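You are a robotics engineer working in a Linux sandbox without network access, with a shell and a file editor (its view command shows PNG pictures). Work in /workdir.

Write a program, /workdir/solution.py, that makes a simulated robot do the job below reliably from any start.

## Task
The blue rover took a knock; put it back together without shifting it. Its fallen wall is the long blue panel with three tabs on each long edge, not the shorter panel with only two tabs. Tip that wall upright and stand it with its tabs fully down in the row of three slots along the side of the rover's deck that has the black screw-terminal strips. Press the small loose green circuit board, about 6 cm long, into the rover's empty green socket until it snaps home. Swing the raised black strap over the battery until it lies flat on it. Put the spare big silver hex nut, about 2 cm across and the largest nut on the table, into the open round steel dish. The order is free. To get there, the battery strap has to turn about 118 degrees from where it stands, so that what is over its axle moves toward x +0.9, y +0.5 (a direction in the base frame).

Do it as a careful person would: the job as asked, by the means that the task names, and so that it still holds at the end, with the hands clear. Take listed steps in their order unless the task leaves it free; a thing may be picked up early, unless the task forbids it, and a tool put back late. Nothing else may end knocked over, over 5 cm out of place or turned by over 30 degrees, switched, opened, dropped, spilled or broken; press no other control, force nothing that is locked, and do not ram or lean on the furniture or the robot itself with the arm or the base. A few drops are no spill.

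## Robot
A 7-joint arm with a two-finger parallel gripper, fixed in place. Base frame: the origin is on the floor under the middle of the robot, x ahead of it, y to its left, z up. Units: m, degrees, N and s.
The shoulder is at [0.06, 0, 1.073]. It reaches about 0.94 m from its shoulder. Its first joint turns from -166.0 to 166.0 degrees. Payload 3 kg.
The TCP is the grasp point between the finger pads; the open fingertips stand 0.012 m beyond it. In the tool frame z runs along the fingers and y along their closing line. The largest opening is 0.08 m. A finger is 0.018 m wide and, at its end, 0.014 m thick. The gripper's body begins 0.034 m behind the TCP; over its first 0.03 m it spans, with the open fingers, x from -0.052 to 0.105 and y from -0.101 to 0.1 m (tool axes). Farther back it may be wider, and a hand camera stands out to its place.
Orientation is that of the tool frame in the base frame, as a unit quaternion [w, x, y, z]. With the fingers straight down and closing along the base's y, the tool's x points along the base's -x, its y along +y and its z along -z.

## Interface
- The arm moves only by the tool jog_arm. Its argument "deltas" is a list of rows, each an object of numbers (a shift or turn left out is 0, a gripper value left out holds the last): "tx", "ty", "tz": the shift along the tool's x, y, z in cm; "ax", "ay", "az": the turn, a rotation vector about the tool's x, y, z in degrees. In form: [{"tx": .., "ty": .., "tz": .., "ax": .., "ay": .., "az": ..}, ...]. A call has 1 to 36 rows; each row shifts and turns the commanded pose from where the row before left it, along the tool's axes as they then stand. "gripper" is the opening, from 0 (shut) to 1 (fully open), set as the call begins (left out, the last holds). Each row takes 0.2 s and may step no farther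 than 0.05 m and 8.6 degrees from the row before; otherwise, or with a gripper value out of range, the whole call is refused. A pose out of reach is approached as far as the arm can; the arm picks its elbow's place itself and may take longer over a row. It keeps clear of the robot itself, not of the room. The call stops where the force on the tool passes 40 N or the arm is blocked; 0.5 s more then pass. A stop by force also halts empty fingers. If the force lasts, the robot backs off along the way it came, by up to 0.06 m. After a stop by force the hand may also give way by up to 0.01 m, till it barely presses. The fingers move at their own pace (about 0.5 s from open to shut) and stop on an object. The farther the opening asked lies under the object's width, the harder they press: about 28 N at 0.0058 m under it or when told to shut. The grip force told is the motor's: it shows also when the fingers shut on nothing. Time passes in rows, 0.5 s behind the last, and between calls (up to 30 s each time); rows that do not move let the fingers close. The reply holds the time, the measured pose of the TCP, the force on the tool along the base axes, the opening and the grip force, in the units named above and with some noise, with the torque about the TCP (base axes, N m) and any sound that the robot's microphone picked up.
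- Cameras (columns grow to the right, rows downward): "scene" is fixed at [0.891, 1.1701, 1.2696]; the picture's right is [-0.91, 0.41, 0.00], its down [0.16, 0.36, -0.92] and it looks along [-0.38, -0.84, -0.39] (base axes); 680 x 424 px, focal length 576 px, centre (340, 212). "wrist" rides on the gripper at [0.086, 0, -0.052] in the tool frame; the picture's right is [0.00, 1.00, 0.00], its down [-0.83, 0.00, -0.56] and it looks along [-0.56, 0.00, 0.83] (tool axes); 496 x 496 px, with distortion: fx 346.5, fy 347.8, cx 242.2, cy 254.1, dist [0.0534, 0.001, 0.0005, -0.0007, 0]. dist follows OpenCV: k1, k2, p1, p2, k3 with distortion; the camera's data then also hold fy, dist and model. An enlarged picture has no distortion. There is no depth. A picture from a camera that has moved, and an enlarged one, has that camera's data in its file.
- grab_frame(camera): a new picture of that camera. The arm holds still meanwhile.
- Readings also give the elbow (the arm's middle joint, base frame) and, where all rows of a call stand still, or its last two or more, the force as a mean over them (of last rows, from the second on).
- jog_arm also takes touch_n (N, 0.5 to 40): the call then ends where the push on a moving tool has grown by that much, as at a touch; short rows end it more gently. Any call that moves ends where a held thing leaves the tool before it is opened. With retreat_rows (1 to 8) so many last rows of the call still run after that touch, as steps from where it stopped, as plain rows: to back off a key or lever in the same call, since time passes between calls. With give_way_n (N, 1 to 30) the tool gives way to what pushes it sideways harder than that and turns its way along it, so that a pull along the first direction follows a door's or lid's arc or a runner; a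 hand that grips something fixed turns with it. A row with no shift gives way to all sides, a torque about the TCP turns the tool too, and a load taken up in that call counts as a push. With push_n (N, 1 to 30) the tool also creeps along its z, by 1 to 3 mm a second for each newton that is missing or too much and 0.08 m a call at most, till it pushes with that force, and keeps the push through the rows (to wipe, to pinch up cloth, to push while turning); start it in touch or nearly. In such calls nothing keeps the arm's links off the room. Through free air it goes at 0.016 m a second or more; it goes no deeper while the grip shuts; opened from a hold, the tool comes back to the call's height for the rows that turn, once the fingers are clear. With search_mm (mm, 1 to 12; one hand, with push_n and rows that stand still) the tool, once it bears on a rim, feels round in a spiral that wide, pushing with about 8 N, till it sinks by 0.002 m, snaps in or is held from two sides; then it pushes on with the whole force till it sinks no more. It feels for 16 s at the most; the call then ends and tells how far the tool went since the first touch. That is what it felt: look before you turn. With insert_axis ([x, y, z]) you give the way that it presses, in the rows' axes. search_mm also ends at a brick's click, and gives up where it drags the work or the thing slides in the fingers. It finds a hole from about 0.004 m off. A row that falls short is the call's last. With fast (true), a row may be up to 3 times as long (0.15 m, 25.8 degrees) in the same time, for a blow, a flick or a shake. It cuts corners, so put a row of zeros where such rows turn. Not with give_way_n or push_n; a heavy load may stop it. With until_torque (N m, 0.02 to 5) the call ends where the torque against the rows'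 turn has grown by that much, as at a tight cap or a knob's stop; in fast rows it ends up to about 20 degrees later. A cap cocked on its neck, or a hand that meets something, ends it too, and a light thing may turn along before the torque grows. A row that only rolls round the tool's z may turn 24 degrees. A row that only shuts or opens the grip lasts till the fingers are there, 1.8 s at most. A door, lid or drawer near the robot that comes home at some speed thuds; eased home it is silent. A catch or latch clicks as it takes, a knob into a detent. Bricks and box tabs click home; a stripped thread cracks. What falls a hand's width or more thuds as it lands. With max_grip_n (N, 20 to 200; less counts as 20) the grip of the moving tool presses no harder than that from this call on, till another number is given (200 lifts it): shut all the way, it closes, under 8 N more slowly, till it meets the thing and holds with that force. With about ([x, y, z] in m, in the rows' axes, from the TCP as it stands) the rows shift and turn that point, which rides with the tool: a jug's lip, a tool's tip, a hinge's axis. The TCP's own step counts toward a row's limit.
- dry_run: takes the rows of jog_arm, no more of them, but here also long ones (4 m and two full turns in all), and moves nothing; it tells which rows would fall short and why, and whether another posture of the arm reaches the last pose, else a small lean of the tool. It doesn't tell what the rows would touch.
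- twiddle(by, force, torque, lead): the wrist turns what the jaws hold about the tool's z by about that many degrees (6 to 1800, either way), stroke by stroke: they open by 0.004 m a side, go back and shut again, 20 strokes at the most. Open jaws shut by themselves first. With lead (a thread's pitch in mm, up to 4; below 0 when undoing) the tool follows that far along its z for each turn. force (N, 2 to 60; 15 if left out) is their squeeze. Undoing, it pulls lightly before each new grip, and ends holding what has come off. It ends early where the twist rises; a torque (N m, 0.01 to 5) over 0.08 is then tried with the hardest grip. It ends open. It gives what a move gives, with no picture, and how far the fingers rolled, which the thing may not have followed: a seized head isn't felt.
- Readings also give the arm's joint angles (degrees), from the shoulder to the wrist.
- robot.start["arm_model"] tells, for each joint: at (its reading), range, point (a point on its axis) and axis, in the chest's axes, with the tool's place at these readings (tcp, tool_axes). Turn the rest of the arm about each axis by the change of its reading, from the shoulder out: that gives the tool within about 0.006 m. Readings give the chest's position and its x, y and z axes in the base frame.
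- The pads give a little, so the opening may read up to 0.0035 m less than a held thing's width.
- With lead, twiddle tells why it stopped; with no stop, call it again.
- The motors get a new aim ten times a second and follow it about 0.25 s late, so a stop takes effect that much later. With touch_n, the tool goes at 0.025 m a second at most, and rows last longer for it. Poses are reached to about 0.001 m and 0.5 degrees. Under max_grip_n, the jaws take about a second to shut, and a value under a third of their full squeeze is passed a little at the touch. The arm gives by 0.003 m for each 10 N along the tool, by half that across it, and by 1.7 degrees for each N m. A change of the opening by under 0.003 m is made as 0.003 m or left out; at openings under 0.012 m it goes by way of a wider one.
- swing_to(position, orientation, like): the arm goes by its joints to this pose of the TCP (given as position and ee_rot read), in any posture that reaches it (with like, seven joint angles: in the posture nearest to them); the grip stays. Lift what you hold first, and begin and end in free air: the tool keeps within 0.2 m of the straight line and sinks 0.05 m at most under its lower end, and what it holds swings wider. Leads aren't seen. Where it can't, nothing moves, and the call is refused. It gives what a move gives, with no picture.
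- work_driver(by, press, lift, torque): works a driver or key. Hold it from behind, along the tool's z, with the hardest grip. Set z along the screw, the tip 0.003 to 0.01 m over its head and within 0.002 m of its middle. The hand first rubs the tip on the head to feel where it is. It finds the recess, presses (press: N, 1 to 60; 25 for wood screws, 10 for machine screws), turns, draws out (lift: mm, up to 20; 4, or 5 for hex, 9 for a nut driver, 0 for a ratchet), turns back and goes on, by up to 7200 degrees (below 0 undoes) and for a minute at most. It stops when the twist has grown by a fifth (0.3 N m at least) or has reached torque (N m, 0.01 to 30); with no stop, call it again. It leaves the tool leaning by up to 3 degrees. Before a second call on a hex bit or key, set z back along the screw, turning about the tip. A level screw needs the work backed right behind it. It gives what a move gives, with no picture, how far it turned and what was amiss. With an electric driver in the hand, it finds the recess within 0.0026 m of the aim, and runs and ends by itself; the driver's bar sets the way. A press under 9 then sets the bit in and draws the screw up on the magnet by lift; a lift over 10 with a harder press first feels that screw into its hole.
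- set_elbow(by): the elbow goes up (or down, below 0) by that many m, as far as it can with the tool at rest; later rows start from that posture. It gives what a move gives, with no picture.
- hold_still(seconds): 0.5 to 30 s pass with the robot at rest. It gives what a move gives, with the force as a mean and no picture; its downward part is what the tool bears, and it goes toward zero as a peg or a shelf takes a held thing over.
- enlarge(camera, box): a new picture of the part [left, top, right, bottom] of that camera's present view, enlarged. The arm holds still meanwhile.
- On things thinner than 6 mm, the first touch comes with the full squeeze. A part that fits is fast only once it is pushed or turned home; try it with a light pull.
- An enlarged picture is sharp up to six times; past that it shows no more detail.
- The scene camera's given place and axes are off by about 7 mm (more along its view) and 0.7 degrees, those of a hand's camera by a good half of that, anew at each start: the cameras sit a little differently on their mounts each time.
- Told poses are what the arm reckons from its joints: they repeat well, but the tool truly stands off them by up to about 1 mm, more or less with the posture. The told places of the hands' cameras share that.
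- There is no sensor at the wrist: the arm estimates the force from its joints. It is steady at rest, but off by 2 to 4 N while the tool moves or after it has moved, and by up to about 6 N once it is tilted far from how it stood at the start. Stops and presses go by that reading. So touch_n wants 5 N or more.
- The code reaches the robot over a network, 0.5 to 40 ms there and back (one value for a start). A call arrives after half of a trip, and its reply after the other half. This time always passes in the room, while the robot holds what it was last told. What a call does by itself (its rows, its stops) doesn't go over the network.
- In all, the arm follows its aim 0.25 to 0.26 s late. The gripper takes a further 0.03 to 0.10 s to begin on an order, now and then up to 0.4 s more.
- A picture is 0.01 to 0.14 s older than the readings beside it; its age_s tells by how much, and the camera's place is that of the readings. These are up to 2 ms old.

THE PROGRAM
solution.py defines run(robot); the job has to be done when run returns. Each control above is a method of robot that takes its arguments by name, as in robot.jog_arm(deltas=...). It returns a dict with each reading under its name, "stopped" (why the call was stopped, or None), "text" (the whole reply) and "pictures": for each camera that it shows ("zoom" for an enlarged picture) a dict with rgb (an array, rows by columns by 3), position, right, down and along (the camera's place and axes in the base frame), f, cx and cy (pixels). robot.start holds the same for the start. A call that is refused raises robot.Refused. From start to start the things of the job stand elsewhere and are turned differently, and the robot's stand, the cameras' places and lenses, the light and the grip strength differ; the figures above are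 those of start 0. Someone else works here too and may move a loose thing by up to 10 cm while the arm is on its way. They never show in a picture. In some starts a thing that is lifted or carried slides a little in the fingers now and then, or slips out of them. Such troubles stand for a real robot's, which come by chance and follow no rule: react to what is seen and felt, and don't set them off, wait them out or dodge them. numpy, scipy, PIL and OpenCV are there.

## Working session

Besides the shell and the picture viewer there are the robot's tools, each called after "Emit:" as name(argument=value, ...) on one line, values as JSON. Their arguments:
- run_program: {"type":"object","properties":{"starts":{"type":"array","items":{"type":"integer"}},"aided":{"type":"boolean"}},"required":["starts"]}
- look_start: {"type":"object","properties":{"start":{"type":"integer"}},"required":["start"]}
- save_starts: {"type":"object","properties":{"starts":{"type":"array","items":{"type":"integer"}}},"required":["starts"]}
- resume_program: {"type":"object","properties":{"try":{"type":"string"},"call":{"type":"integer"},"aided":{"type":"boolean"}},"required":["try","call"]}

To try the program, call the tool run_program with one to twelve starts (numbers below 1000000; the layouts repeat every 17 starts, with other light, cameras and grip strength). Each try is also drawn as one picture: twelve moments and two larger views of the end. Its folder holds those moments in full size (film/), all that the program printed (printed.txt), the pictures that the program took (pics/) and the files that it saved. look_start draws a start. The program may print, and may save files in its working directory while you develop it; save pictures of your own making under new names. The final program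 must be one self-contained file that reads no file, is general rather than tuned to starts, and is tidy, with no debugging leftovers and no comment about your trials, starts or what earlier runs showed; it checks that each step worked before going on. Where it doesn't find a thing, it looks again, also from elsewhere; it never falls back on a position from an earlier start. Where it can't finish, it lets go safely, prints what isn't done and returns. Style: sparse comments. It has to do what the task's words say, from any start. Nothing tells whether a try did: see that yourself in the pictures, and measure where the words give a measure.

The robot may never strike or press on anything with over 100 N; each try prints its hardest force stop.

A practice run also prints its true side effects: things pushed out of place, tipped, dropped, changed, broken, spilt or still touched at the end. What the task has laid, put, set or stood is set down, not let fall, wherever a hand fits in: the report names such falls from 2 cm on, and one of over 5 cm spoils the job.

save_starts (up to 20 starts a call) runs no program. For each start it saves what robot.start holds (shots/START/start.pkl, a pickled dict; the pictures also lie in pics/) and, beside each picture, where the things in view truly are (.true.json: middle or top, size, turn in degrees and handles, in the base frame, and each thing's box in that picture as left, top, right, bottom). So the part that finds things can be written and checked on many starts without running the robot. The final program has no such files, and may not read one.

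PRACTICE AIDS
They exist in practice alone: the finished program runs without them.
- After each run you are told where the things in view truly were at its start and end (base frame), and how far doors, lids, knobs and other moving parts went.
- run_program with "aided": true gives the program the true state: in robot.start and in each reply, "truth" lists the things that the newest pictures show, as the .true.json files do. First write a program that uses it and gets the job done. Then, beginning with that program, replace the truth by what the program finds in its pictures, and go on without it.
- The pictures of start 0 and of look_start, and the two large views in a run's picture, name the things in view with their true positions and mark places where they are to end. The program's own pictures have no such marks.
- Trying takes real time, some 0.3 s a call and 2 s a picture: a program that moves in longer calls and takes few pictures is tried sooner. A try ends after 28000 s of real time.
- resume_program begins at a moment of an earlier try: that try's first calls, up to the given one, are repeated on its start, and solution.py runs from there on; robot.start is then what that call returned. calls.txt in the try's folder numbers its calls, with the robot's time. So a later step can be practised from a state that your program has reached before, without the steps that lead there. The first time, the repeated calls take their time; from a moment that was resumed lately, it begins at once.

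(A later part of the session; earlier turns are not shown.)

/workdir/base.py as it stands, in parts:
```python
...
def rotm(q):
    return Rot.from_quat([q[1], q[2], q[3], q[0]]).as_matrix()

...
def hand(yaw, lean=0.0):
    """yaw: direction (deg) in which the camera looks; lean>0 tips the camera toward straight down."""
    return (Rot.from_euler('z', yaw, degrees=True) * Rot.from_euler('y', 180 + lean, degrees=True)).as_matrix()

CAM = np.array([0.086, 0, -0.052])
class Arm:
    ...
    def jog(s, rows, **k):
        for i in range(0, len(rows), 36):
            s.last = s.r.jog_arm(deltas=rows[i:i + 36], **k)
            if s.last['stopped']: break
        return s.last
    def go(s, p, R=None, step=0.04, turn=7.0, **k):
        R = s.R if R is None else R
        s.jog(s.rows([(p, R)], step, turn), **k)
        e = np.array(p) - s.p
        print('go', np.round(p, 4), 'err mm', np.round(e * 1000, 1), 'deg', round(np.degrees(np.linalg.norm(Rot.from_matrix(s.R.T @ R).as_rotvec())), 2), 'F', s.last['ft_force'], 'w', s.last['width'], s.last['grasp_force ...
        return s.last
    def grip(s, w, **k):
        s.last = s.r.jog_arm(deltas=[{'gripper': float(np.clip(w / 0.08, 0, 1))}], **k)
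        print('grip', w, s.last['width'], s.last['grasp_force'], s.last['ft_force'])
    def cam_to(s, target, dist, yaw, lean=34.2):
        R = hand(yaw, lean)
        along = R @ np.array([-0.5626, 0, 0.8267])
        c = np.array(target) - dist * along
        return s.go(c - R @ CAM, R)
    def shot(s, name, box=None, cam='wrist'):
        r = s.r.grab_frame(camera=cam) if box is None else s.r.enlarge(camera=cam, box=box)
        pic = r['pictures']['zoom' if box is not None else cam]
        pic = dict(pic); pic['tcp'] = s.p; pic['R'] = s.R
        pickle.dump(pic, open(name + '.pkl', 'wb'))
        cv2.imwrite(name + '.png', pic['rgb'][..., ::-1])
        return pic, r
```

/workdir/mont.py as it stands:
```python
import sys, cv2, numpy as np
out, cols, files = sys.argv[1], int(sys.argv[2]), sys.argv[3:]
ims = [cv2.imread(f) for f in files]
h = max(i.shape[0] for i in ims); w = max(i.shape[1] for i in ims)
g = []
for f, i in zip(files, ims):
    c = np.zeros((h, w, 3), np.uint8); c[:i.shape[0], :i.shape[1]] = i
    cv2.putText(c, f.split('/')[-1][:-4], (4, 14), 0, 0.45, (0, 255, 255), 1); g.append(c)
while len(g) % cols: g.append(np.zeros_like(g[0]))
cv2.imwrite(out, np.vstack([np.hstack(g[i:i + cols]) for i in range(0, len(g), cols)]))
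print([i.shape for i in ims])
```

View /workdir/v/m.png

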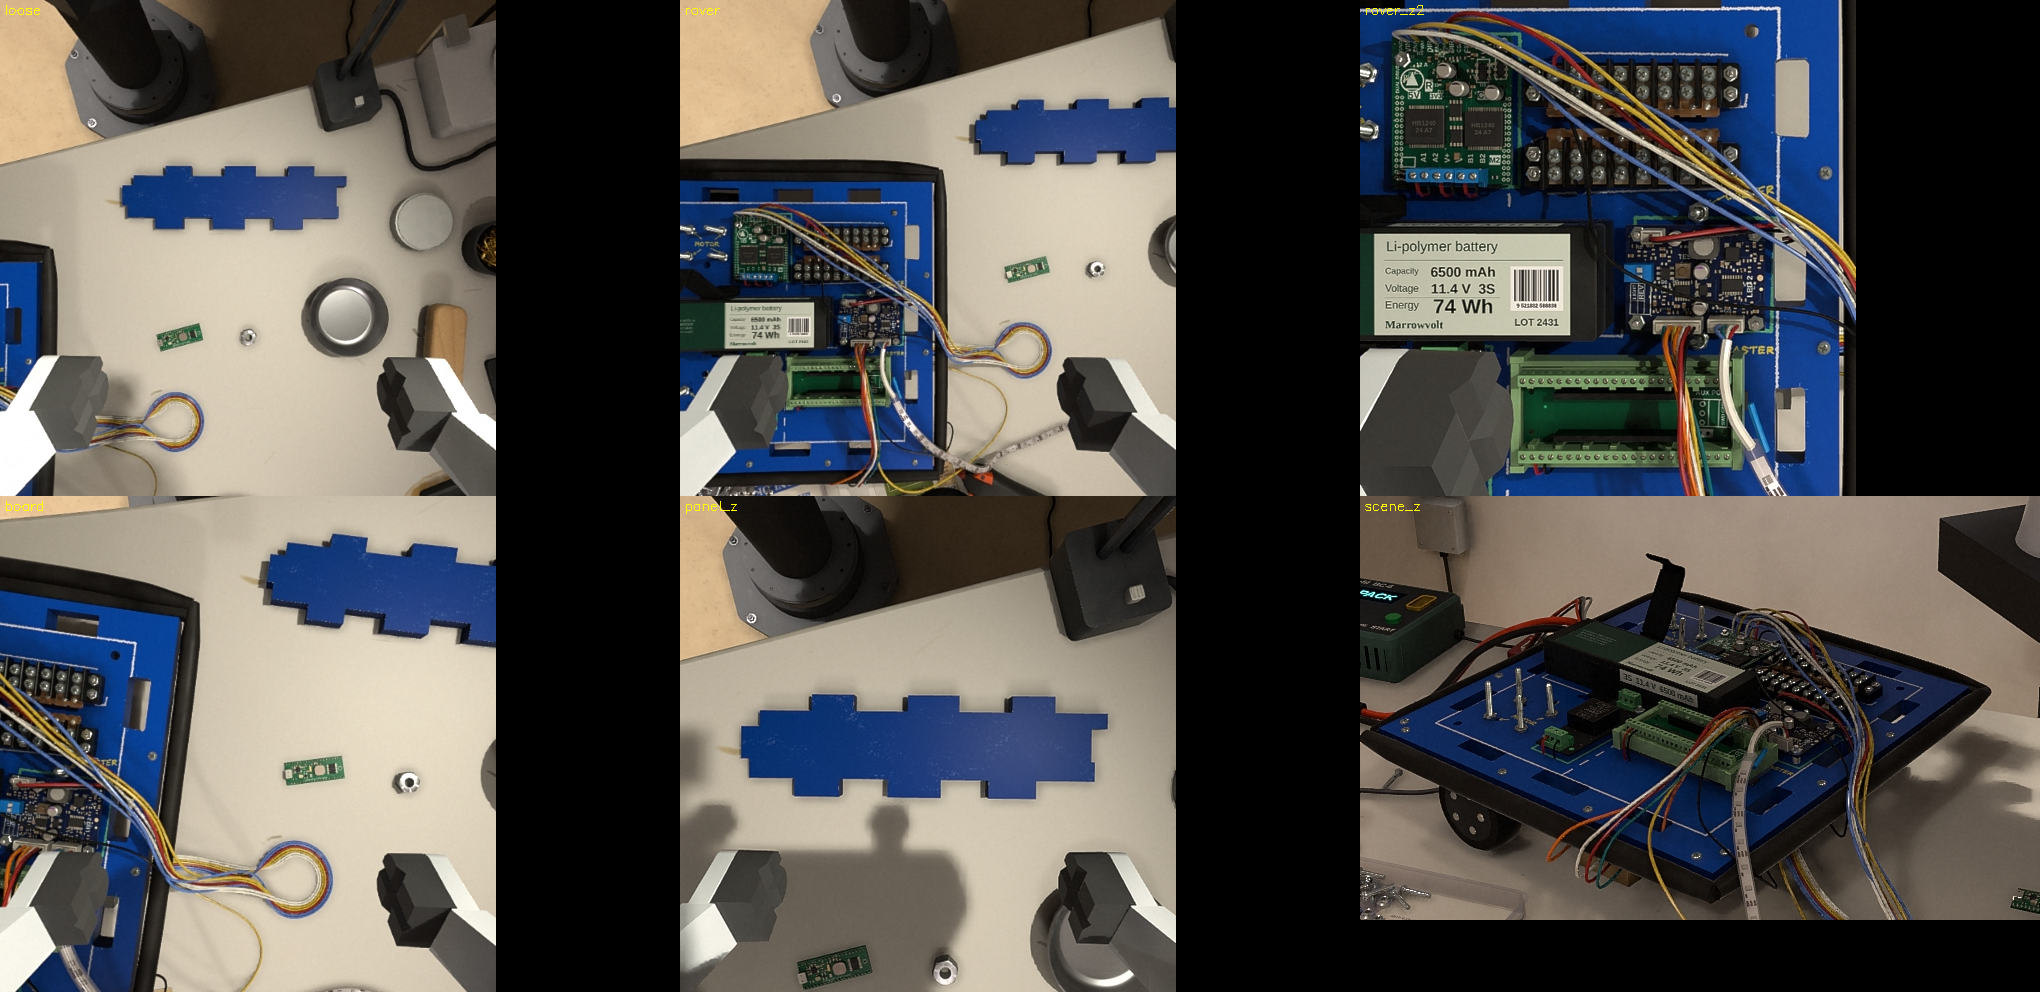

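```bash
cd /workdir; cat > e2.py <<'EOF'
def zoom(a, name, P, half):
    pic = a.r.grab_frame(camera='wrist')['pictures']['wrist'] if False else None
    R = a.R; c = a.p + R @ CAM
    d = R.T @ (np.array(P) - c)
    z = d @ np.array([-0.5626, 0, 0.8267]); x = d[1]; y = d @ np.array([-0.8267, 0, -0.5626])
    u, v = 242 + 347 * x / z, 254 + 347 * y / z; h = 347 * half / z
    return a.shot(name, [int(max(0, u - h)), int(max(0, v - h)), int(min(496, u + h)), int(min(496, v + h))])
U = np.array([-0.5, 0.866, 0]); V = np.array([0.866, 0.5, 0])
def run(robot):
    a = Arm(robot)
    a.go([0.35, 0.40, 1.1])
    a.go([0.35, 0.40, 1.1], hand(120))
    a.cam_to([0.446, 0.544, 0.742], 0.2, 135)
    zoom(a, 'board_top', [0.446, 0.544, 0.742], 0.035)
    zoom(a, 'nut_top', [0.403, 0.615, 0.744], 0.025)
    a.cam_to([0.446, 0.544, 0.742], 0.17, 135, -10)
    zoom(a, 'board_obl', [0.446, 0.544, 0.742], 0.035)
    a.cam_to([0.446, 0.544, 0.742], 0.17, 45, -15)
    zoom(a, 'board_side', [0.446, 0.544, 0.742], 0.035)
    a.go([0.45, 0.45, 1.05], hand(120))
    S = np.array([0.508, 0.282, 0.825])
    a.cam_to(S, 0.26, 120)
    a.shot('slots')
    for i in range(3):
        zoom(a, f'slot{i}', S + U * (i - 1) * 0.075, 0.05)
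    a.go([0.50, 0.35, 1.05], hand(210, 20))
    a.cam_to([0.63, 0.32, 0.825], 0.40, 210)
    a.shot('rover')
    for i in range(3):
        for j in range(3):
            zoom(a, f'r{i}{j}', np.array([0.63, 0.32, 0.825]) + U * (i - 1) * 0.12 + V * (j - 1) * 0.11, 0.075)
    K = np.array([0.655, 0.405, 0.84])
    a.cam_to(K, 0.2, 210)
    a.shot('sock'); zoom(a, 'sock_top', K, 0.06)
    a.cam_to(K, 0.2, 120, 0)
    a.shot('sock2'); zoom(a, 'sock_obl', K, 0.06)
    a.cam_to(K, 0.2, 30, -5)
    a.shot('sock3'); zoom(a, 'sock_side', K, 0.06)
    T = np.array([0.615, 0.272, 0.875])
    a.go(a.p + [0, 0, 0.05])
    a.cam_to(T, 0.22, 120, -15)
    a.shot('strap'); zoom(a, 'strap_side', T, 0.06)
    a.cam_to(T, 0.22, 30, -15)
    zoom(a, 'strap_back', T, 0.06)
EOF
cat base.py e2.py > solution.py
```

```text
(no output)
```

Emit:
run_program(starts=[0], aided=true)

```text
start 0: the program ran to its end; ended at 41 s after 42 calls; force stops 0; side effects: none; picture: runs/003_start0/film.png
truly, at the start (base frame, m): slotted wall panel middle [0.269, 0.518, 0.746], turned -60.0 degrees; far deck slots top [0.508, 0.282, 0.812], turned 120.0 degrees; rover chassis middle [0.574, 0.429, 0.805], turned 120.0 degrees; battery strap middle [0.61, 0.269, 0.88], turned to 120.0 degrees (shut -3.0, open 170.0); nut middle [0.403, 0.615, 0.744], turned 135.0 degrees; steel parts dish middle [0.322, 0.7, 0.752], turned -138.0 degrees; work lamp switch middle [0.113, 0.585, 0.774], slid to 0.008 (shut 0.0, open 0.008); work lamp cord middle [0.077, 0.701, 0.754]
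truly, at the end (base frame, m): slotted wall panel middle [0.269, 0.518, 0.746], turned -60.0 degrees; far deck slots top [0.508, 0.282, 0.812], turned 120.0 degrees; rover chassis middle [0.574, 0.429, 0.805], turned 120.0 degrees; battery strap middle [0.61, 0.269, 0.88], turned to 120.0 degrees (shut -3.0, open 170.0); nut middle [0.403, 0.615, 0.744], turned 135.0 degrees; steel parts dish middle [0.322, 0.7, 0.752], turned -138.0 degrees; motor nut middle [0.573, 0.241, 0.827], turned 120.0 degrees; motor nut middle [0.587, 0.214, 0.827], turned 120.0 degrees; motor nut middle [0.595, 0.254, 0.827], turned 120.0 degrees; motor nut middle [0.611, 0.226, 0.827], turned 120.0 degrees; rover battery middle [0.636, 0.307, 0.839], turned 120.0 degrees; drive wheel middle [0.555, 0.212, 0.778], turned to 0.0 degrees (shut 0.0, open 360.0); caster nut middle [0.553, 0.397, 0.827], turned 120.0 degrees; test button middle [0.577, 0.404, 0.835], slid to -0.0 (shut 0.0, open 0.001); motor nut middle [0.724, 0.289, 0.827], turned 120.0 degrees; timber stand middle [0.63, 0.321, 0.776], turned 120.0 degrees
truly, parts that move: battery strap turns from -3 (shut) to 170 (open) degrees: 120 at the start, 120 to 120 on the way, 120 at the end; work lamp switch slides from 0 (shut) to 8 (open) mm: 8 at the start, 8 to 8 on the way, 8 at the end; drive wheel turns from 0 (shut) to 360 (open) degrees: 0 at the start, 0 to 0 on the way, 0 at the end; glue gun trigger slides from 0 (shut) to 8 (open) mm: -0 at the start, -0 to -0 on the way, -0 at the end; glue gun switch slides from 0 (shut) to 8 (open) mm: 0 at the start, 0 to 0 on the way, 0 at the end; drive wheel turns from 0 (shut) to 360 (open) degrees: 0 at the start, 0 to 0 on the way, 0 at the end; drive wheel turns from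 0 (shut) to 360 (open) degrees: 0 at the start, 0 to 0 on the way, 0 at the end; test button slides from 0 (shut) to 1 (open) mm: -0 at the start, -0 to -0 on the way, -0 at the end
go [0.35 0.4  1.1 ] err mm [ 0.6 -0.6  0.2] deg 0.0 F [-0.1, 0.0, -0.7] w 0.0799 0.2 None [51.3, -10.4, 2.8, 126.0, 0.5, 64.4, 53.8]
go [0.35 0.4  1.1 ] err mm [-0.1 -0.2 -0.1] deg 0.25 F [-0.1, -0.2, 0.6] w 0.0799 0.1 None [61.5, -10.3, -7.1, 125.8, -1.4, 64.6, -64.9]
go [0.4165 0.5735 0.8506] err mm [-0.1 -0.5 -0.7] deg 0.25 F [0.0, -0.8, -0.4] w 0.0799 0.2 None [71.5, 45.5, -7.4, 84.9, -29.3, 65.9, -53.1]
go [0.4636 0.5264 0.8275] err mm [ 0.6 -0.1 -0.3] deg 0.32 F [0.5, 0.4, 1.0] w 0.0799 0.0 None [39.4, 38.9, 12.7, 101.4, 3.1, 39.9, -88.2]
go [0.4232 0.5212 0.825 ] err mm [-1.4  0.6 -0.1] deg 0.64 F [0.7, 0.0, 0.4] w 0.0799 0.1 None [71.8, 33.4, -15.1, 118.3, 17.9, 15.0, -1.1]
go [0.45 0.45 1.05] err mm [ 0.6 -1.9 -0.3] deg 0.59 F [3.2, -0.9, -0.3] w 0.0799 0.1 None [55.5, 9.6, -6.5, 109.3, 0.8, 61.5, -71.5]
go [0.4871 0.3181 0.9936] err mm [-1.2  0.4  0.9] deg 0.29 F [0.6, 0.6, -0.9] w 0.0799 0.0 None [56.4, 8.6, -10.4, 121.2, -34.7, 65.2, -55.3]
go [0.5  0.35 1.05] err mm [ 0.6 -0.3 -1.1] deg 0.13 F [-0.8, -0.2, -0.9] w 0.0799 0.1 None [53.6, -4.3, -14.7, 133.2, -7.6, 31.3, -165.5]
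go [0.5939 0.2992 1.1336] err mm [0.2 0.9 0. ] deg 0.33 F [0.7, 0.5, -1.7] w 0.0799 0.1 None [49.7, -5.2, -20.4, 127.7, -2.3, 23.1, -179.2]
go [0.6188 0.3841 0.9486] err mm [-2.  -0.1  0.3] deg 0.24 F [0.1, 0.6, -0.4] w 0.0799 0.1 None [50.7, 23.7, -14.7, 120.8, 14.8, 2.4, -185.5]
go [0.6683 0.382  0.9533] err mm [ 1.  -0.8  0.1] deg 0.23 F [0.4, 0.7, -0.5] w 0.0799 0.0 None [62.2, 44.2, -40.9, 81.7, 30.3, 65.1, -103.2]
go [0.6236 0.3869 0.9506] err mm [-0.5  0.9  0.2] deg 0.23 F [1.2, -0.5, 0.7] w 0.0799 0.1 None [80.8, 44.2, -57.3, 96.4, 43.4, 58.3, -20.0]
go [0.6241 0.386  1.0004] err mm [0.  0.2 0.1] deg 0.0 F [-0.6, -0.4, 0.1] w 0.0799 0.0 None [81.8, 40.3, -59.7, 94.5, 39.2, 62.5, -17.8]
go [0.65   0.2113 0.9907] err mm [ 0.  -0.4 -0.4] deg 0.5 F [2.0, 0.0, -0.6] w 0.0799 0.1 None [55.6, 27.1, -45.6, 102.0, 36.1, 67.9, -124.6]
go [0.5543 0.237  0.9907] err mm [ 0.2  0.1 -0.7] deg 0.49 F [0.9, -0.5, -0.2] w 0.0799 0.0 None [111.3, 4.2, -85.5, 135.8, 10.5, 29.1, -11.8]
```

```bash
cd /workdir/runs/003_start0; python3 ../../mont.py ../../v/m.png 4 board_top.png board_obl.png board_side.png nut_top.png sock_top.png sock_obl.png sock_side.png sock2.png slots.png rover.png strap_side.png strap_back.png
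```

```text
[(496, 496, 3), (496, 496, 3), (496, 496, 3), (496, 496, 3), (496, 496, 3), (496, 496, 3), (496, 496, 3), (496, 496, 3), (496, 496, 3), (496, 496, 3), (496, 496, 3), (496, 496, 3)]
```

View /workdir/v/m.png

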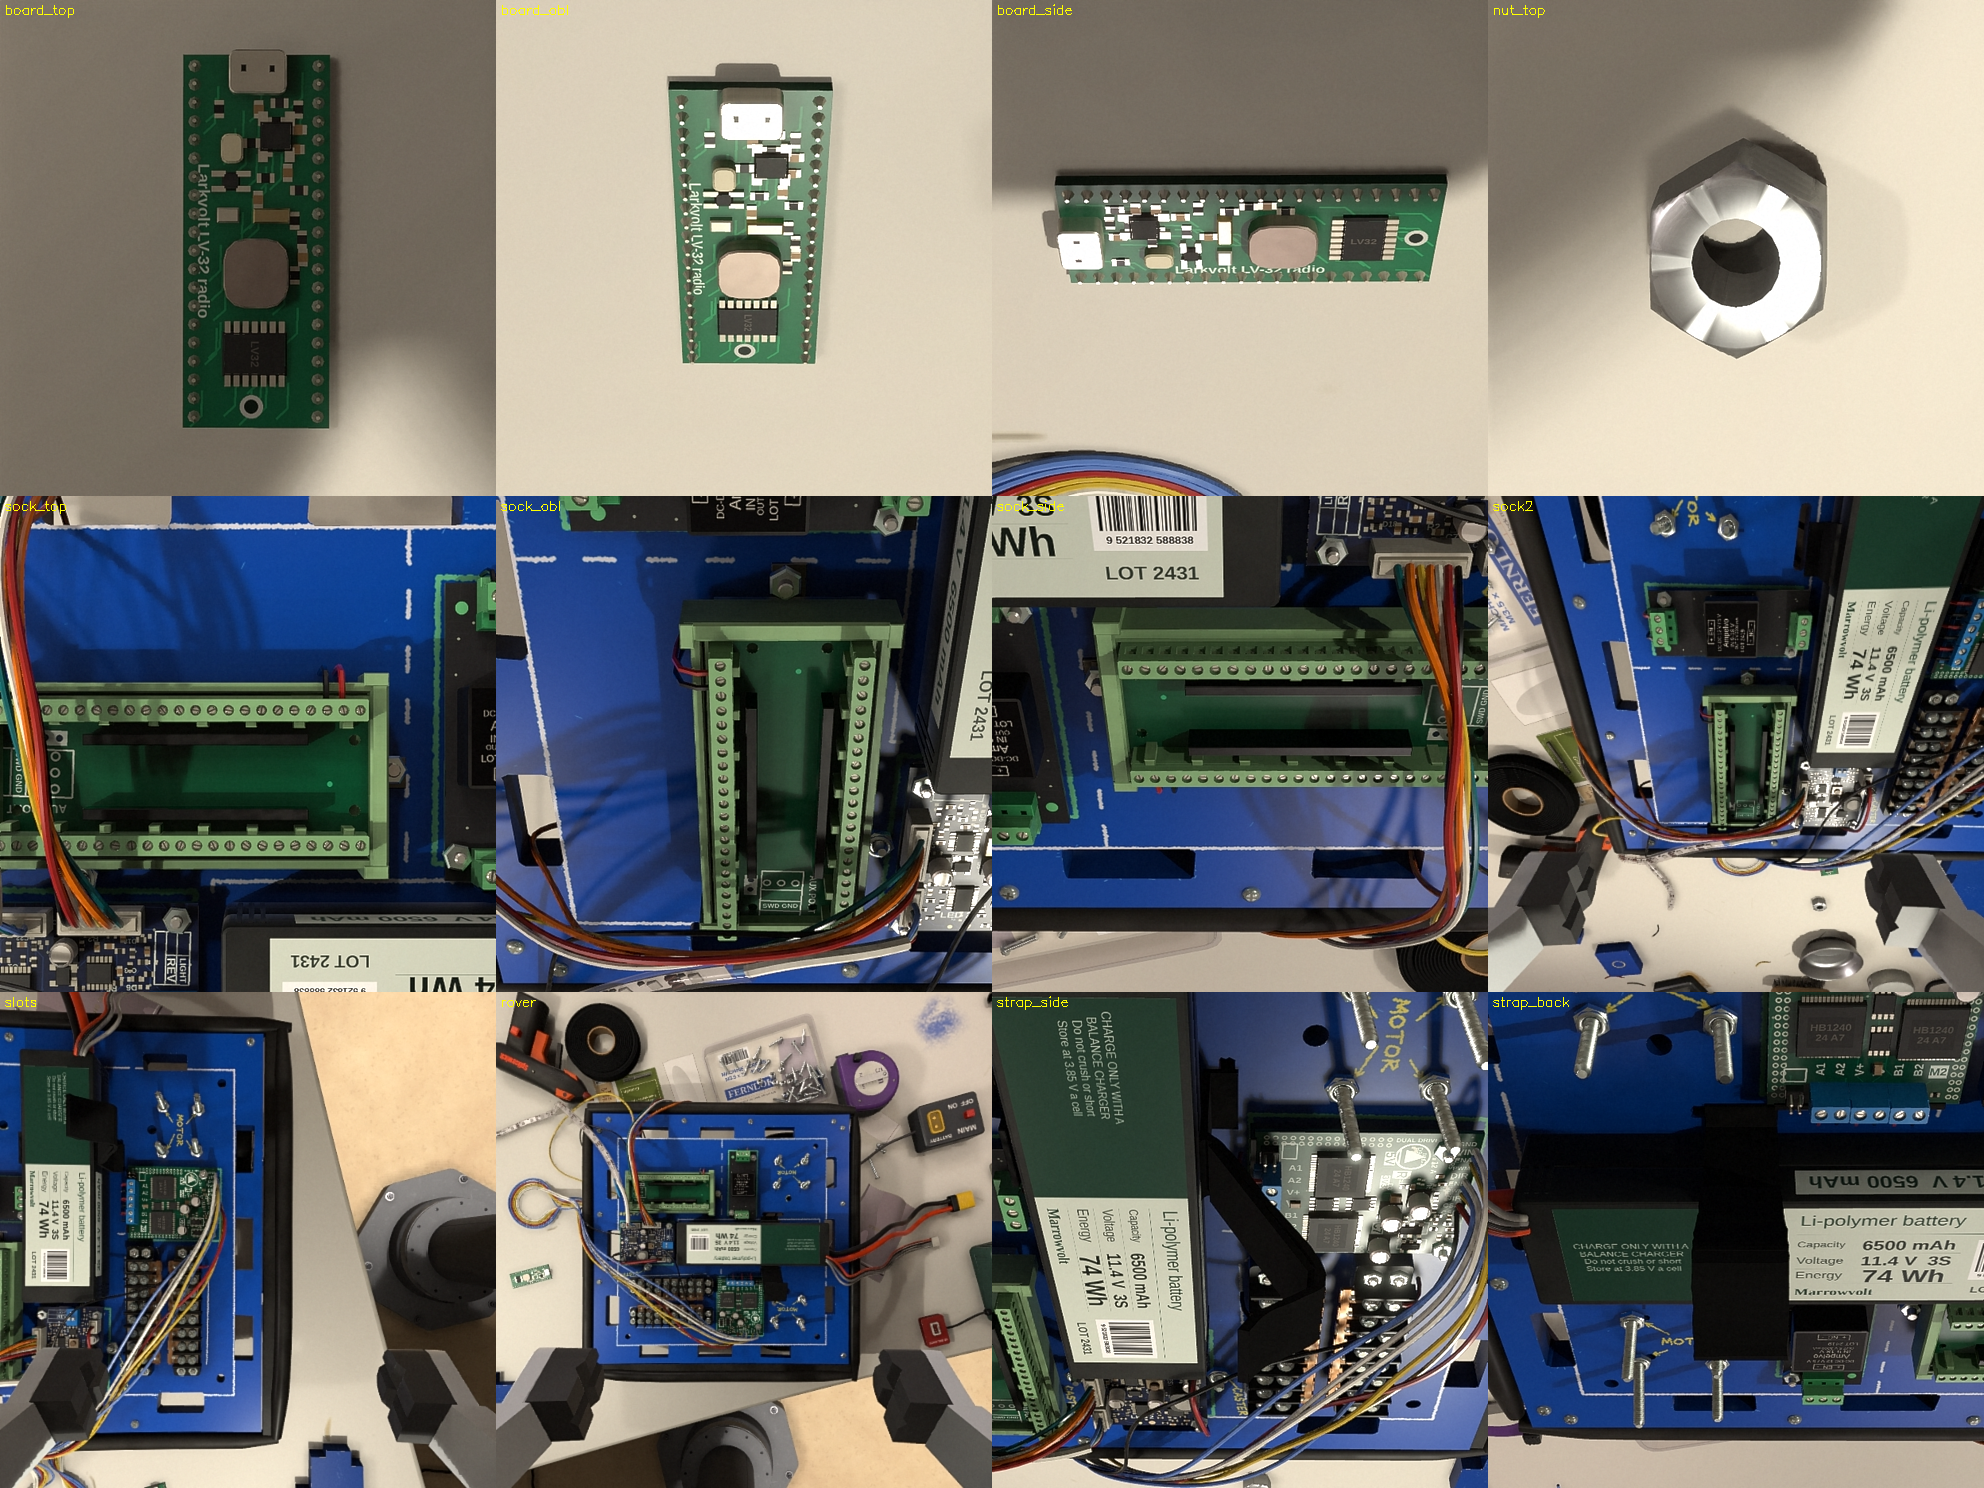

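```bash
cd /workdir; cat > vis.py <<'EOF'
import numpy as np, cv2, pickle, glob, itertools
from scipy.spatial.transform import Rotation as Rot
from scipy.optimize import least_squares
from scipy.sparse import lil_matrix
def load(f):
    p = pickle.load(open(f, 'rb')); p['name'] = f.split('/')[-1][:-4]
    A = np.array([p['right'], p['down'], p['along']]).T
    u, _, vt = np.linalg.svd(A); p['A'] = u @ vt
    p['K'] = np.array([[p['f'], 0, p['cx']], [0, p.get('fy', p['f']), p['cy']], [0, 0, 1.]])
    p['D'] = np.array(p.get('dist', np.zeros(5)), float)
    p['c'] = np.array(p['position'], float)
    return p
def norm(p, uv):
    return cv2.undistortPoints(np.array(uv, float).reshape(-1, 1, 2), p['K'], p['D']).reshape(-1, 2)
def rays(p, uv):
    n = norm(p, uv); d = np.c_[n, np.ones(len(n))] @ p['A'].T
    return d / np.linalg.norm(d, axis=1)[:, None]
def proj(p, P):
    q = (np.array(P, float).reshape(-1, 3) - p['c']) @ p['A']
    x, y = q[:, 0] / q[:, 2], q[:, 1] / q[:, 2]; k1, k2, p1, p2, k3 = p['D']; r = x * x + y * y
    g = 1 + k1 * r + k2 * r * r + k3 * r ** 3
    return np.c_[(x * g + 2 * p1 * x * y + p2 * (r + 2 * x * x)) * p['K'][0, 0] + p['K'][0, 2], (y * g + p1 * (r + 2 * y * y) + 2 * p2 * x * y) * p['K'][1, 1] + p['K'][1, 2]]
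def onplane(p, uv, z):
    d = rays(p, uv); return p['c'] + d * ((z - p['c'][2]) / d[:, 2])[:, None]
def ortho(p, O, U, V, ur, vr, res):
    us = np.arange(ur[0], ur[1], res); vs = np.arange(vr[0], vr[1], res)
    P = np.array(O) + us[None, :, None] * np.array(U) + vs[:, None, None] * np.array(V)
    m = proj(p, P).reshape(len(vs), len(us), 2).astype(np.float32)
    ok = (m > 0).all(2) & (m[..., 0] < p['rgb'].shape[1] - 1) & (m[..., 1] < p['rgb'].shape[0] - 1)
    return cv2.remap(p['rgb'], m[..., 0], m[..., 1], cv2.INTER_CUBIC), ok
def tri(cs, ds):
    M = sum(np.eye(3) - np.outer(d, d) for d in ds); b = sum((np.eye(3) - np.outer(d, d)) @ c for c, d in zip(cs, ds))
    return np.linalg.solve(M, b)
EOF
cat > ba.py <<'EOF'
from vis import *
import sys
d = sys.argv[1]
pics = [load(f) for f in sorted(glob.glob(d + '/*.pkl')) if not any(k in f for k in ('board', 'nut', 'scene'))]
for p in pics:
    p['T'] = p['R'].T @ (p['c'] - p['tcp']); 
    print(p['name'], np.round(p['T'], 4), np.round(Rot.from_matrix(p['R'].T @ p['A']).as_rotvec(degrees=True), 2), p['f'], p['cx'], p['cy'], p['age_s'])
sift = cv2.SIFT_create(enable_precise_upscale=True, contrastThreshold=0.02)
for p in pics:
    g = cv2.cvtColor(p['rgb'], cv2.COLOR_RGB2GRAY)
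    k, p['des'] = sift.detectAndCompute(g, None); p['uv'] = np.array([a.pt for a in k]); p['ray'] = rays(p, p['uv'])
bf = cv2.BFMatcher(); obs = []
keys = {}
for p in pics: p['g'] = keys.setdefault(tuple(np.round(p['tcp'], 4)), len(keys))
for i, j in itertools.combinations(range(len(pics)), 2):
    a, b = pics[i], pics[j]
    if a['g'] == b['g']: continue
    n = 0
    for m, m2 in bf.knnMatch(a['des'], b['des'], k=2):
        if m.distance > 0.7 * m2.distance: continue
        d1, d2 = a['ray'][m.queryIdx], b['ray'][m.trainIdx]
        if d1 @ d2 > 0.995: continue
        P = tri([a['c'], b['c']], [d1, d2])
        if not 0.73 < P[2] < 0.9 or np.linalg.norm(np.cross(P - a['c'], d1)) > 0.005: continue
        obs.append((i, j, a['uv'][m.queryIdx], b['uv'][m.trainIdx])); n += 1
    if n > 5: print(a['name'], b['name'], n)
print(len(obs))
I = np.array([o[0] for o in obs]); J = np.array([o[1] for o in obs]); UI = np.array([o[2] for o in obs]); UJ = np.array([o[3] for o in obs])
G = len(keys)
def cams(x):
    out = []
    for p in pics:
        e = x[8 + 6 * p['g']: 14 + 6 * p['g']]
        c = p['c'] + p['R'] @ x[:3] * 1e-3 + e[:3] * 1e-3
        A = Rot.from_rotvec(e[3:], degrees=True).as_matrix() @ p['R'] @ Rot.from_rotvec(x[3:6], degrees=True).as_matrix() @ p['R'].T @ p['A']
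        out.append(dict(p, c=c, A=A))
    return out
def res(x, w):
    cs = cams(x); di = np.zeros((len(I), 3)); dj = di.copy()
    for k, p in enumerate(cs):
        if (I == k).any(): di[I == k] = rays(p, UI[I == k] + x[6])
        if (J == k).any(): dj[J == k] = rays(p, UJ[J == k] + x[6])
    C = np.array([p['c'] for p in cs]); n = np.cross(di, dj); n /= np.linalg.norm(n, axis=1)[:, None]
    r = ((C[I] - C[J]) * n).sum(1) * 1e3
    e = x[8:].reshape(G, 6)
    return np.r_[r / 0.1, x[:3] / 5, x[3:6] / 0.5, x[6:8] / 1, (e[:, :3] / 0.3 * w).ravel(), (e[:, 3:] / 0.05 * w).ravel()]
for w in (100, 1):
    x = np.zeros(8 + 6 * G)
    for sc in (30, 5, 1):
        s = least_squares(res, x, args=(w,), loss='cauchy' if sc < 30 else 'soft_l1', f_scale=sc, max_nfev=30); x = s.x
    r = res(x, w)[:len(I)] * 0.1
    print(w, np.round(x[:8], 3), 'med', np.median(abs(r)), (abs(r) < 0.3).mean()); print(np.round(x[8:].reshape(G, 6), 2))
pickle.dump((x, [{k: v for k, v in p.items() if k not in ('des', 'uv', 'ray')} for p in cams(x)]), open(d + '/cal.pk', 'wb'))
EOF
time python3 ba.py runs/003_start0
```

```text
r00 [ 0.0859  0.0023 -0.0516] [-26.74 -26.66  87.05] 1328.0 -147.2 -106.2 0.023
r01 [ 0.086   0.0025 -0.0515] [-26.77 -26.67  87.06] 1330.5 -148.7 256.0 0.017
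r02 [ 0.086   0.0025 -0.0515] [-26.77 -26.66  87.07] 1328.8 -147.6 616.5 0.033
r10 [ 0.0859  0.0024 -0.0516] [-26.78 -26.64  87.08] 1324.7 248.5 -102.3 0.027
r11 [ 0.0859  0.0023 -0.0515] [-26.79 -26.64  87.08] 1324.7 248.5 255.8 0.02
r12 [ 0.0858  0.0023 -0.0514] [-26.8  -26.64  87.09] 1324.7 248.5 616.1 0.036
r20 [ 0.0858  0.0023 -0.0514] [-26.8  -26.64  87.09] 1340.4 645.5 -105.6 0.02
r21 [ 0.0858  0.0023 -0.0514] [-26.8  -26.63  87.09] 1330.5 643.3 256.0 0.046
r22 [ 0.0858  0.0023 -0.0514] [-26.8  -26.63  87.08] 1340.4 645.5 617.8 0.04
rover [ 0.0857  0.0019 -0.0518] [-26.74 -26.69  87.02] 346.5 242.2 254.1 0.03
slot0 [ 0.0876  0.0007 -0.0507] [-26.7  -26.8   87.01] 1286.1 244.8 614.3 0.032
slot1 [ 0.0876  0.0006 -0.0507] [-26.7  -26.79  87.01] 1285.3 245.0 248.4 0.016
slot2 [ 0.0874  0.0005 -0.0508] [-26.7  -26.78  87.  ] 1286.1 248.6 -121.1 0.042
slots [ 0.0875  0.0007 -0.0504] [-26.72 -26.78  87.01] 346.5 242.2 254.1 0.039
sock [ 0.0852  0.0019 -0.0516] [-26.73 -26.8   87.03] 346.5 242.2 254.1 0.038
sock2 [ 0.089   0.0002 -0.0509] [-26.79 -26.88  87.12] 346.5 242.2 254.1 0.027
sock3 [ 0.0868 -0.002  -0.0517] [-26.81 -26.74  87.08] 346.5 242.2 254.1 0.033
sock_obl [ 0.0898  0.0004 -0.0508] [-26.79 -26.88  87.16] 826.3 249.3 251.8 0.02
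sock_side [ 0.0868 -0.0019 -0.0517] [-26.81 -26.73  87.05] 826.3 247.0 250.7 0.026
sock_top [ 0.085   0.0018 -0.0514] [-26.75 -26.83  87.  ] 829.2 255.3 242.4 0.031
strap [ 0.0887  0.0009 -0.0519] [-26.71 -26.89  87.04] 346.5 242.2 254.1 0.021
strap_back [ 0.0865 -0.0019 -0.0514] [-26.76 -26.72  86.99] 913.1 249.6 254.7 0.044
strap_side [ 0.0887  0.001  -0.052 ] [-26.68 -26.91  87.1 ] 913.1 249.6 249.6 0.048
r00 slot0 60
r00 slots 8
r00 strap_back 11
r00 strap_side 37
r01 slots 13
r01 sock 8
r01 strap 14
r01 strap_back 9
r01 strap_side 33
r02 sock 9
r02 sock2 7
r02 strap_back 6
r10 slot0 112
r10 slot1 72
r10 slot2 7
r10 slots 26
r10 sock 10
r10 strap_back 14
r10 strap_side 48
r11 slot0 7
r11 slot1 8
r11 slots 48
r11 sock 82
r11 sock2 60
r11 sock3 70
r11 sock_obl 25
r11 sock_side 52
r11 sock_top 49
r11 strap_back 31
r11 strap_side 44
r12 sock 61
r12 sock2 35
r12 sock_obl 49
r12 sock_side 26
r12 sock_top 66
r12 strap_back 6
r20 slot1 9
r20 slot2 34
r20 slots 8
r20 strap_side 7
r21 slots 7
r21 sock 58
r21 sock3 42
r21 sock_obl 11
r21 sock_side 41
r21 sock_top 95
r22 sock 29
r22 sock_obl 16
r22 sock_side 8
r22 sock_top 48
rover slots 36
rover sock 75
rover sock2 13
rover sock3 11
rover sock_top 15
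slot0 strap_side 37
slots sock 44
slots sock2 21
slots sock3 39
slots sock_side 7
slots strap_back 7
slots strap_side 16
sock sock2 66
sock sock3 42
sock sock_obl 18
sock sock_side 23
sock strap_side 8
sock2 sock3 53
sock2 sock_side 9
sock2 sock_top 22
sock3 sock_top 14
sock_obl sock_side 21
sock_obl sock_top 80
sock_side sock_top 67
sock_side strap_back 7
sock_side strap_side 6
sock_top strap_side 9
2519
100 [-1.586 -0.196 -1.257  0.238 -0.13  -0.105  0.41  -0.   ] med 0.10851282946052723 0.7693529178245335
[[ 0.    0.   -0.   -0.05  0.   -0.  ]
 [-0.   -0.    0.   -0.    0.    0.  ]
 [ 0.54 -0.    0.59 -0.   -0.    0.  ]
 [ 0.    0.    0.    0.   -0.   -0.  ]
 [-0.   -0.   -0.   -0.    0.    0.  ]
 [ 0.    0.   -0.    0.   -0.   -0.  ]
 [-0.   -0.24  0.   -0.   -0.   -0.  ]]
1 [-131.114    2.146  144.21    -4.225   -0.43    20.339   24.304   -0.   ] med 0.03386786492656717 0.9321159190154823
[[ 6.3200e+00  3.0000e-02 -1.3940e+02 -1.0300e+00  1.0000e-02 -1.0000e-02]
 [ 1.1886e+02  1.0000e-02  3.0000e-02 -1.0000e-02 -0.0000e+00  6.6700e+00]
 [-2.0190e+01 -8.4590e+01  4.4540e+01  4.1500e+00 -1.0000e-02 -1.0000e-02]
 [-2.9460e+01 -1.1628e+02  3.0010e+01  1.0000e-02 -0.0000e+00  1.0000e-02]
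 [-5.5710e+01 -1.0997e+02  2.7610e+01 -0.0000e+00  0.0000e+00 -0.0000e+00]
 [-4.0000e-02  3.4780e+01 -2.2480e+01 -0.0000e+00  0.0000e+00  0.0000e+00]
 [ 7.0000e-02  3.0770e+01 -2.3500e+01 -0.0000e+00  0.0000e+00 -0.0000e+00]]
real	0m16.611s
user	0m29.875s
sys	0m0.383s
```

```bash
cd /workdir; cat > t.py <<'EOF'
from vis import *
from base import rotm
for s in range(17):
    d=pickle.load(open(f'shots/{s}/start.pkl','rb')); p=d['pictures']['wrist']; R=rotm(d['ee_rot'])
    A=np.array([p['right'],p['down'],p['along']]).T
    print(s, np.round(R.T@(p['position']-d['position'])*1e3,1), np.round(Rot.from_matrix(R.T@A).as_rotvec(degrees=True),2), p['f'],p.get('fy'),p['cx'],p['cy'],p.get('dist'),p.get('model'), p['rgb'].shape, d['pictures']['scene'].get('dist'), d['width'])
for f in sorted(glob.glob('runs/003_start0/*.pkl')):
    p=load(f)
    if p['name'][:2] in('r0','r1','r2'): continue
    print(p['name'], np.round((p['c']-p['tcp']-p['R']@[0.086,0,-0.052])*1e3,1))
EOF
python3 t.py
```

```text
0 [ 85.9  -2.  -51.5] [-26.8  -26.82  87.  ] 346.5 347.8 242.2 254.1 [ 0.0534  0.001   0.0005 -0.0007  0.    ] radial (496, 496, 3) None 0.0799
1 [ 87.9   0.9 -51.3] [-26.68 -26.88  87.09] 346.5 347.8 242.2 254.1 [ 0.0534  0.001   0.0005 -0.0007  0.    ] radial (496, 496, 3) None 0.0799
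2 [ 87.6  -0.9 -51. ] [-26.81 -26.89  87.09] 346.5 347.8 242.2 254.1 [ 0.0534  0.001   0.0005 -0.0007  0.    ] radial (496, 496, 3) None 0.08
3 [ 86.9   1.4 -51.6] [-26.88 -26.74  87.  ] 346.5 347.8 242.2 254.1 [ 0.0534  0.001   0.0005 -0.0007  0.    ] radial (496, 496, 3) None 0.08
4 [ 87.   -1.5 -51.2] [-26.8  -26.83  86.95] 346.5 347.8 242.2 254.1 [ 0.0534  0.001   0.0005 -0.0007  0.    ] radial (496, 496, 3) None 0.0799
5 [ 87.1   1.1 -51.6] [-26.69 -26.9   87.03] 346.5 347.8 242.2 254.1 [ 0.0534  0.001   0.0005 -0.0007  0.    ] radial (496, 496, 3) None 0.0799
6 [ 84.9  -0.7 -50.9] [-26.78 -26.81  87.13] 346.5 347.8 242.2 254.1 [ 0.0534  0.001   0.0005 -0.0007  0.    ] radial (496, 496, 3) None 0.0799
7 [ 87.8   0.5 -51.6] [-26.81 -26.72  87.02] 346.5 347.8 242.2 254.1 [ 0.0534  0.001   0.0005 -0.0007  0.    ] radial (496, 496, 3) None 0.08
8 [ 85.   -1.5 -51.4] [-26.79 -26.77  87.12] 346.5 347.8 242.2 254.1 [ 0.0534  0.001   0.0005 -0.0007  0.    ] radial (496, 496, 3) None 0.0801
9 [ 87.5   0.5 -51.4] [-26.69 -26.85  87.03] 346.5 347.8 242.2 254.1 [ 0.0534  0.001   0.0005 -0.0007  0.    ] radial (496, 496, 3) None 0.08
10 [ 85.1  -0.7 -51.5] [-26.82 -26.79  87.11] 346.5 347.8 242.2 254.1 [ 0.0534  0.001   0.0005 -0.0007  0.    ] radial (496, 496, 3) None 0.0801
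11 [ 87.5   0.9 -51.4] [-26.85 -26.82  87.02] 346.5 347.8 242.2 254.1 [ 0.0534  0.001   0.0005 -0.0007  0.    ] radial (496, 496, 3) None 0.08
12 [ 86.1  -1.3 -51.6] [-26.72 -26.8   87.08] 346.5 347.8 242.2 254.1 [ 0.0534  0.001   0.0005 -0.0007  0.    ] radial (496, 496, 3) None 0.0801
13 [ 85.6   1.1 -51.3] [-26.84 -26.78  87.08] 346.5 347.8 242.2 254.1 [ 0.0534  0.001   0.0005 -0.0007  0.    ] radial (496, 496, 3) None 0.08
14 [ 88.2   0.2 -51.1] [-26.77 -26.87  87.11] 346.5 347.8 242.2 254.1 [ 0.0534  0.001   0.0005 -0.0007  0.    ] radial (496, 496, 3) None 0.08
15 [ 84.9   0.6 -51.6] [-26.78 -26.81  87.24] 346.5 347.8 242.2 254.1 [ 0.0534  0.001   0.0005 -0.0007  0.    ] radial (496, 496, 3) None 0.0799
16 [ 87.4   1.3 -51.3] [-26.67 -26.73  87.08] 346.5 347.8 242.2 254.1 [ 0.0534  0.001   0.0005 -0.0007  0.    ] radial (496, 496, 3) None 0.0799
board_obl [ 1.1 -2.4 -0.9]
board_side [ 0.3 -1.7 -0.9]
board_top [ 0.9 -2.  -0.5]
nut_top [ 0.9 -2.1 -0.4]
rover [ 0.8 -1.7 -0.3]
slot0 [ 0.5 -2.2 -0.2]
slot1 [ 0.5 -2.1 -0.2]
slot2 [ 0.5 -1.9 -0.2]
slots [ 0.5 -2.3 -0.5]
sock [ 0.6 -1.8 -0.8]
sock2 [ 1.3 -2.7 -1.1]
sock3 [ 0.3 -2.1 -0.4]
sock_obl [ 1.5 -3.5 -1.2]
sock_side [ 0.3 -2.  -0.4]
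sock_top [ 0.5 -1.8 -1.1]
strap [ 0.5 -2.7 -0.7]
strap_back [ 0.6 -1.8 -0.7]
strap_side [ 0.4 -2.8 -0.6]
```

```bash
cd /workdir; cat > e3.py <<'EOF'
def show(a, tag):
    l = a.last
    print(f'{tag:10s}', l['clock'], l['position'], l['ee_rot'], l['ft_force'], l['width'], l['grasp_force'], l['stopped'])
def run(robot):
    a = Arm(robot)
    a.go([0.35, 0.40, 1.1])
    a.go([0.37, 0.50, 0.85], hand(120)); show(a, 'go')
    for i in range(5):
        a.last = robot.hold_still(seconds=0.5); show(a, 'hold')
    for i in range(3):
        a.jog([{}]); show(a, 'zero')
    for i in range(8):
        a.jog([{'ty': 0.02}]); show(a, 'y.2')
    for i in range(4):
        a.jog([{'ty': -0.05}]); show(a, 'y-.5')
    for i in range(6):
        a.jog([{'az': 0.2}]); show(a, 'az.2')
    for i in range(3):
        a.go([0.37, 0.50, 0.85], hand(120)); show(a, 'go')
    for w in (0.08, 0.05, 0.021, 0.0):
        a.grip(w); a.last = robot.hold_still(seconds=0.5); show(a, 'hold')
        p, r = a.shot(f'f{int(w*1000)}'); print((p['position'] - a.p - a.R @ CAM) * 1e3)
    a.shot('f0z', [160, 330, 326, 496])
    a.go([0.37, 0.50, 0.765], hand(120))
    a.jog([{'tz': 0.2}] * 15, touch_n=5); show(a, 'touch'); print(a.last['text'])
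    for i in range(2):
        a.last = robot.hold_still(seconds=0.5); show(a, 'hold')
    for i in range(2):
        a.jog([{}]); show(a, 'zero')
    for i in range(5):
        a.jog([{'tz': 0.1}]); show(a, 'z1')
    for i in range(2):
        a.jog([{}]); show(a, 'zero')
    a.jog([{}] * 5, push_n=15); show(a, 'push'); print(a.last['text'])
    a.jog([{}]); show(a, 'zero')
    a.jog([{'tz': -1.0}]); show(a, 'z-10')
    a.shot('side', [300, 200, 600, 424], 'scene')
    a.go([0.37, 0.50, 0.85], hand(120)); a.grip(0.05)
    a.shot('side2', [300, 100, 600, 324], 'scene')
    a.go([0.37, 0.50, 0.85], hand(50))
    a.shot('side3', [300, 100, 600, 324], 'scene')
    a.shot('side4', [400, 215, 510, 285], 'scene')
    print(robot.dry_run(deltas=[{'tx': -50}])['text'])
EOF
cat base.py e3.py > solution.py
```

```text
(no output)
```

Emit:
run_program(starts=[0], aided=true)

```text
start 0: the program crashed; ended at 31 s after 32 calls; force stops 0; side effects: none; picture: runs/004_start0/film.png
truly, at the start (base frame, m): slotted wall panel middle [0.269, 0.518, 0.746], turned -60.0 degrees; far deck slots top [0.508, 0.282, 0.812], turned 120.0 degrees; rover chassis middle [0.574, 0.429, 0.805], turned 120.0 degrees; battery strap middle [0.61, 0.269, 0.88], turned to 120.0 degrees (shut -3.0, open 170.0); nut middle [0.403, 0.615, 0.744], turned 135.0 degrees; steel parts dish middle [0.322, 0.7, 0.752], turned -138.0 degrees; work lamp switch middle [0.113, 0.585, 0.774], slid to 0.008 (shut 0.0, open 0.008); work lamp cord middle [0.077, 0.701, 0.754]
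truly, at the end (base frame, m): slotted wall panel middle [0.269, 0.518, 0.746], turned -60.0 degrees; rover chassis middle [0.574, 0.429, 0.805], turned 120.0 degrees; battery strap middle [0.61, 0.269, 0.88], turned to 120.0 degrees (shut -3.0, open 170.0); nut middle [0.403, 0.615, 0.744], turned 135.0 degrees; steel parts dish middle [0.322, 0.7, 0.752], turned -138.0 degrees; controller module middle [0.446, 0.544, 0.742], turned 135.0 degrees; work lamp switch middle [0.113, 0.585, 0.774], slid to 0.008 (shut 0.0, open 0.008); alcohol pad tin middle [0.184, 0.721, 0.749], turned 135.0 degrees; wire offcut middle [0.379, 0.786, 0.741], turned -116.0 degrees; timber stand middle [0.63, 0.321, 0.776], turned 120.0 degrees; nail brush middle [0.297, 0.806, 0.757], turned -155.0 degrees; rover battery middle [0.636, 0.307, 0.839], turned 120.0 degrees; mandrel card middle [0.713, 0.582, 0.742], turned 136.0 degrees; work lamp cord middle [0.077, 0.701, 0.754]; brass wool pot middle [0.17, 0.806, 0.752], turned 135.0 degrees; cutting bit card middle [0.735, 0.538, 0.743], turned 136.0 degrees
truly, parts that move: battery strap turns from -3 (shut) to 170 (open) degrees: 120 at the start, 120 to 120 on the way, 120 at the end; work lamp switch slides from 0 (shut) to 8 (open) mm: 8 at the start, 8 to 8 on the way, 8 at the end; drive wheel turns from 0 (shut) to 360 (open) degrees: 0 at the start, 0 to 0 on the way, 0 at the end
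66, -0.5, 0.001] [-0.3, 0.3, 0.1] 0.0799 0.1 None
y-.5       22.5 [0.3697, 0.4992, 0.8498] [0.001, 0.866, -0.5, 0.001] [-0.4, -0.2, 0.5] 0.0799 0.1 None
y-.5       23.2 [0.3707, 0.4988, 0.85] [0.001, 0.866, -0.5, 0.001] [-0.6, 0.3, 1.3] 0.0799 0.1 None
y-.5       24.0 [0.3706, 0.4988, 0.85] [0.001, 0.866, -0.5, 0.001] [-0.7, 0.3, 1.4] 0.0799 0.0 None
az.2       24.8 [0.3706, 0.4989, 0.85] [0.001, 0.866, -0.5, 0.001] [-0.6, 0.3, 1.4] 0.0799 0.2 None
az.2       25.5 [0.3709, 0.4994, 0.8499] [0.001, 0.864, -0.504, 0.001] [0.1, 0.3, 1.2] 0.0799 0.2 None
az.2       26.2 [0.371, 0.4994, 0.85] [0.001, 0.864, -0.504, 0.001] [0.1, 0.2, 1.2] 0.0799 0.0 None
az.2       27.0 [0.371, 0.4994, 0.85] [0.001, 0.864, -0.504, 0.001] [0.1, 0.2, 1.2] 0.0799 0.1 None
az.2       27.7 [0.371, 0.4995, 0.85] [0.0, 0.862, -0.507, 0.001] [0.2, 0.6, 0.6] 0.0799 0.1 None
az.2       28.5 [0.371, 0.4995, 0.85] [0.0, 0.862, -0.507, 0.001] [0.3, 0.6, 0.5] 0.0799 0.1 None
go [0.37 0.5  0.85] err mm [ 0.1  0.  -0.1] deg 0.53 F [1.0, 0.5, 0.2] w 0.0799 0.0 None [50.7, 25.8, 7.5, 119.0, -5.8, 35.6, -57.4]
go         29.2 [0.3699, 0.5, 0.8501] [0.0, 0.864, -0.504, 0.001] [1.0, 0.5, 0.2] 0.0799 0.0 None
go [0.37 0.5  0.85] err mm [-0.2  0.1 -0.3] deg 0.47 F [1.1, -0.1, 0.8] w 0.0799 0.1 None [50.1, 25.8, 8.0, 119.0, -5.4, 35.6, -58.7]
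go         30.0 [0.3702, 0.4999, 0.8503] [0.0, 0.868, -0.497, -0.002] [1.1, -0.1, 0.8] 0.0799 0.1 None
go [0.37 0.5  0.85] err mm [-0.3  0.   0.9] deg 0.25 F [1.5, 0.1, 0.0] w 0.0799 0.1 None [50.4, 25.9, 7.8, 119.0, -5.5, 35.5, -58.0]
go         30.7 [0.3703, 0.5, 0.8491] [0.0, 0.866, -0.501, -0.002] [1.5, 0.1, 0.0] 0.0799 0.1 None
Traceback (most recent call last):
  File "solution.py", line 84, in run
    a.grip(w); a.last = robot.hold_still(seconds=0.5); show(a, 'hold')
    ~~~~~~^^^
  File "solution.py", line 50, in grip
    s.last = s.r.jog_arm(deltas=[{'gripper': float(np.clip(w / 0.08, 0, 1))}], **k)
             ~~~~~~~~~~~^^^^^^^^^^^^^^^^^^^^^^^^^^^^^^^^^^^^^^^^^^^^^^^^^^^^^^^^^^^
Refused: a row must be an object with the names that the interface gives
```

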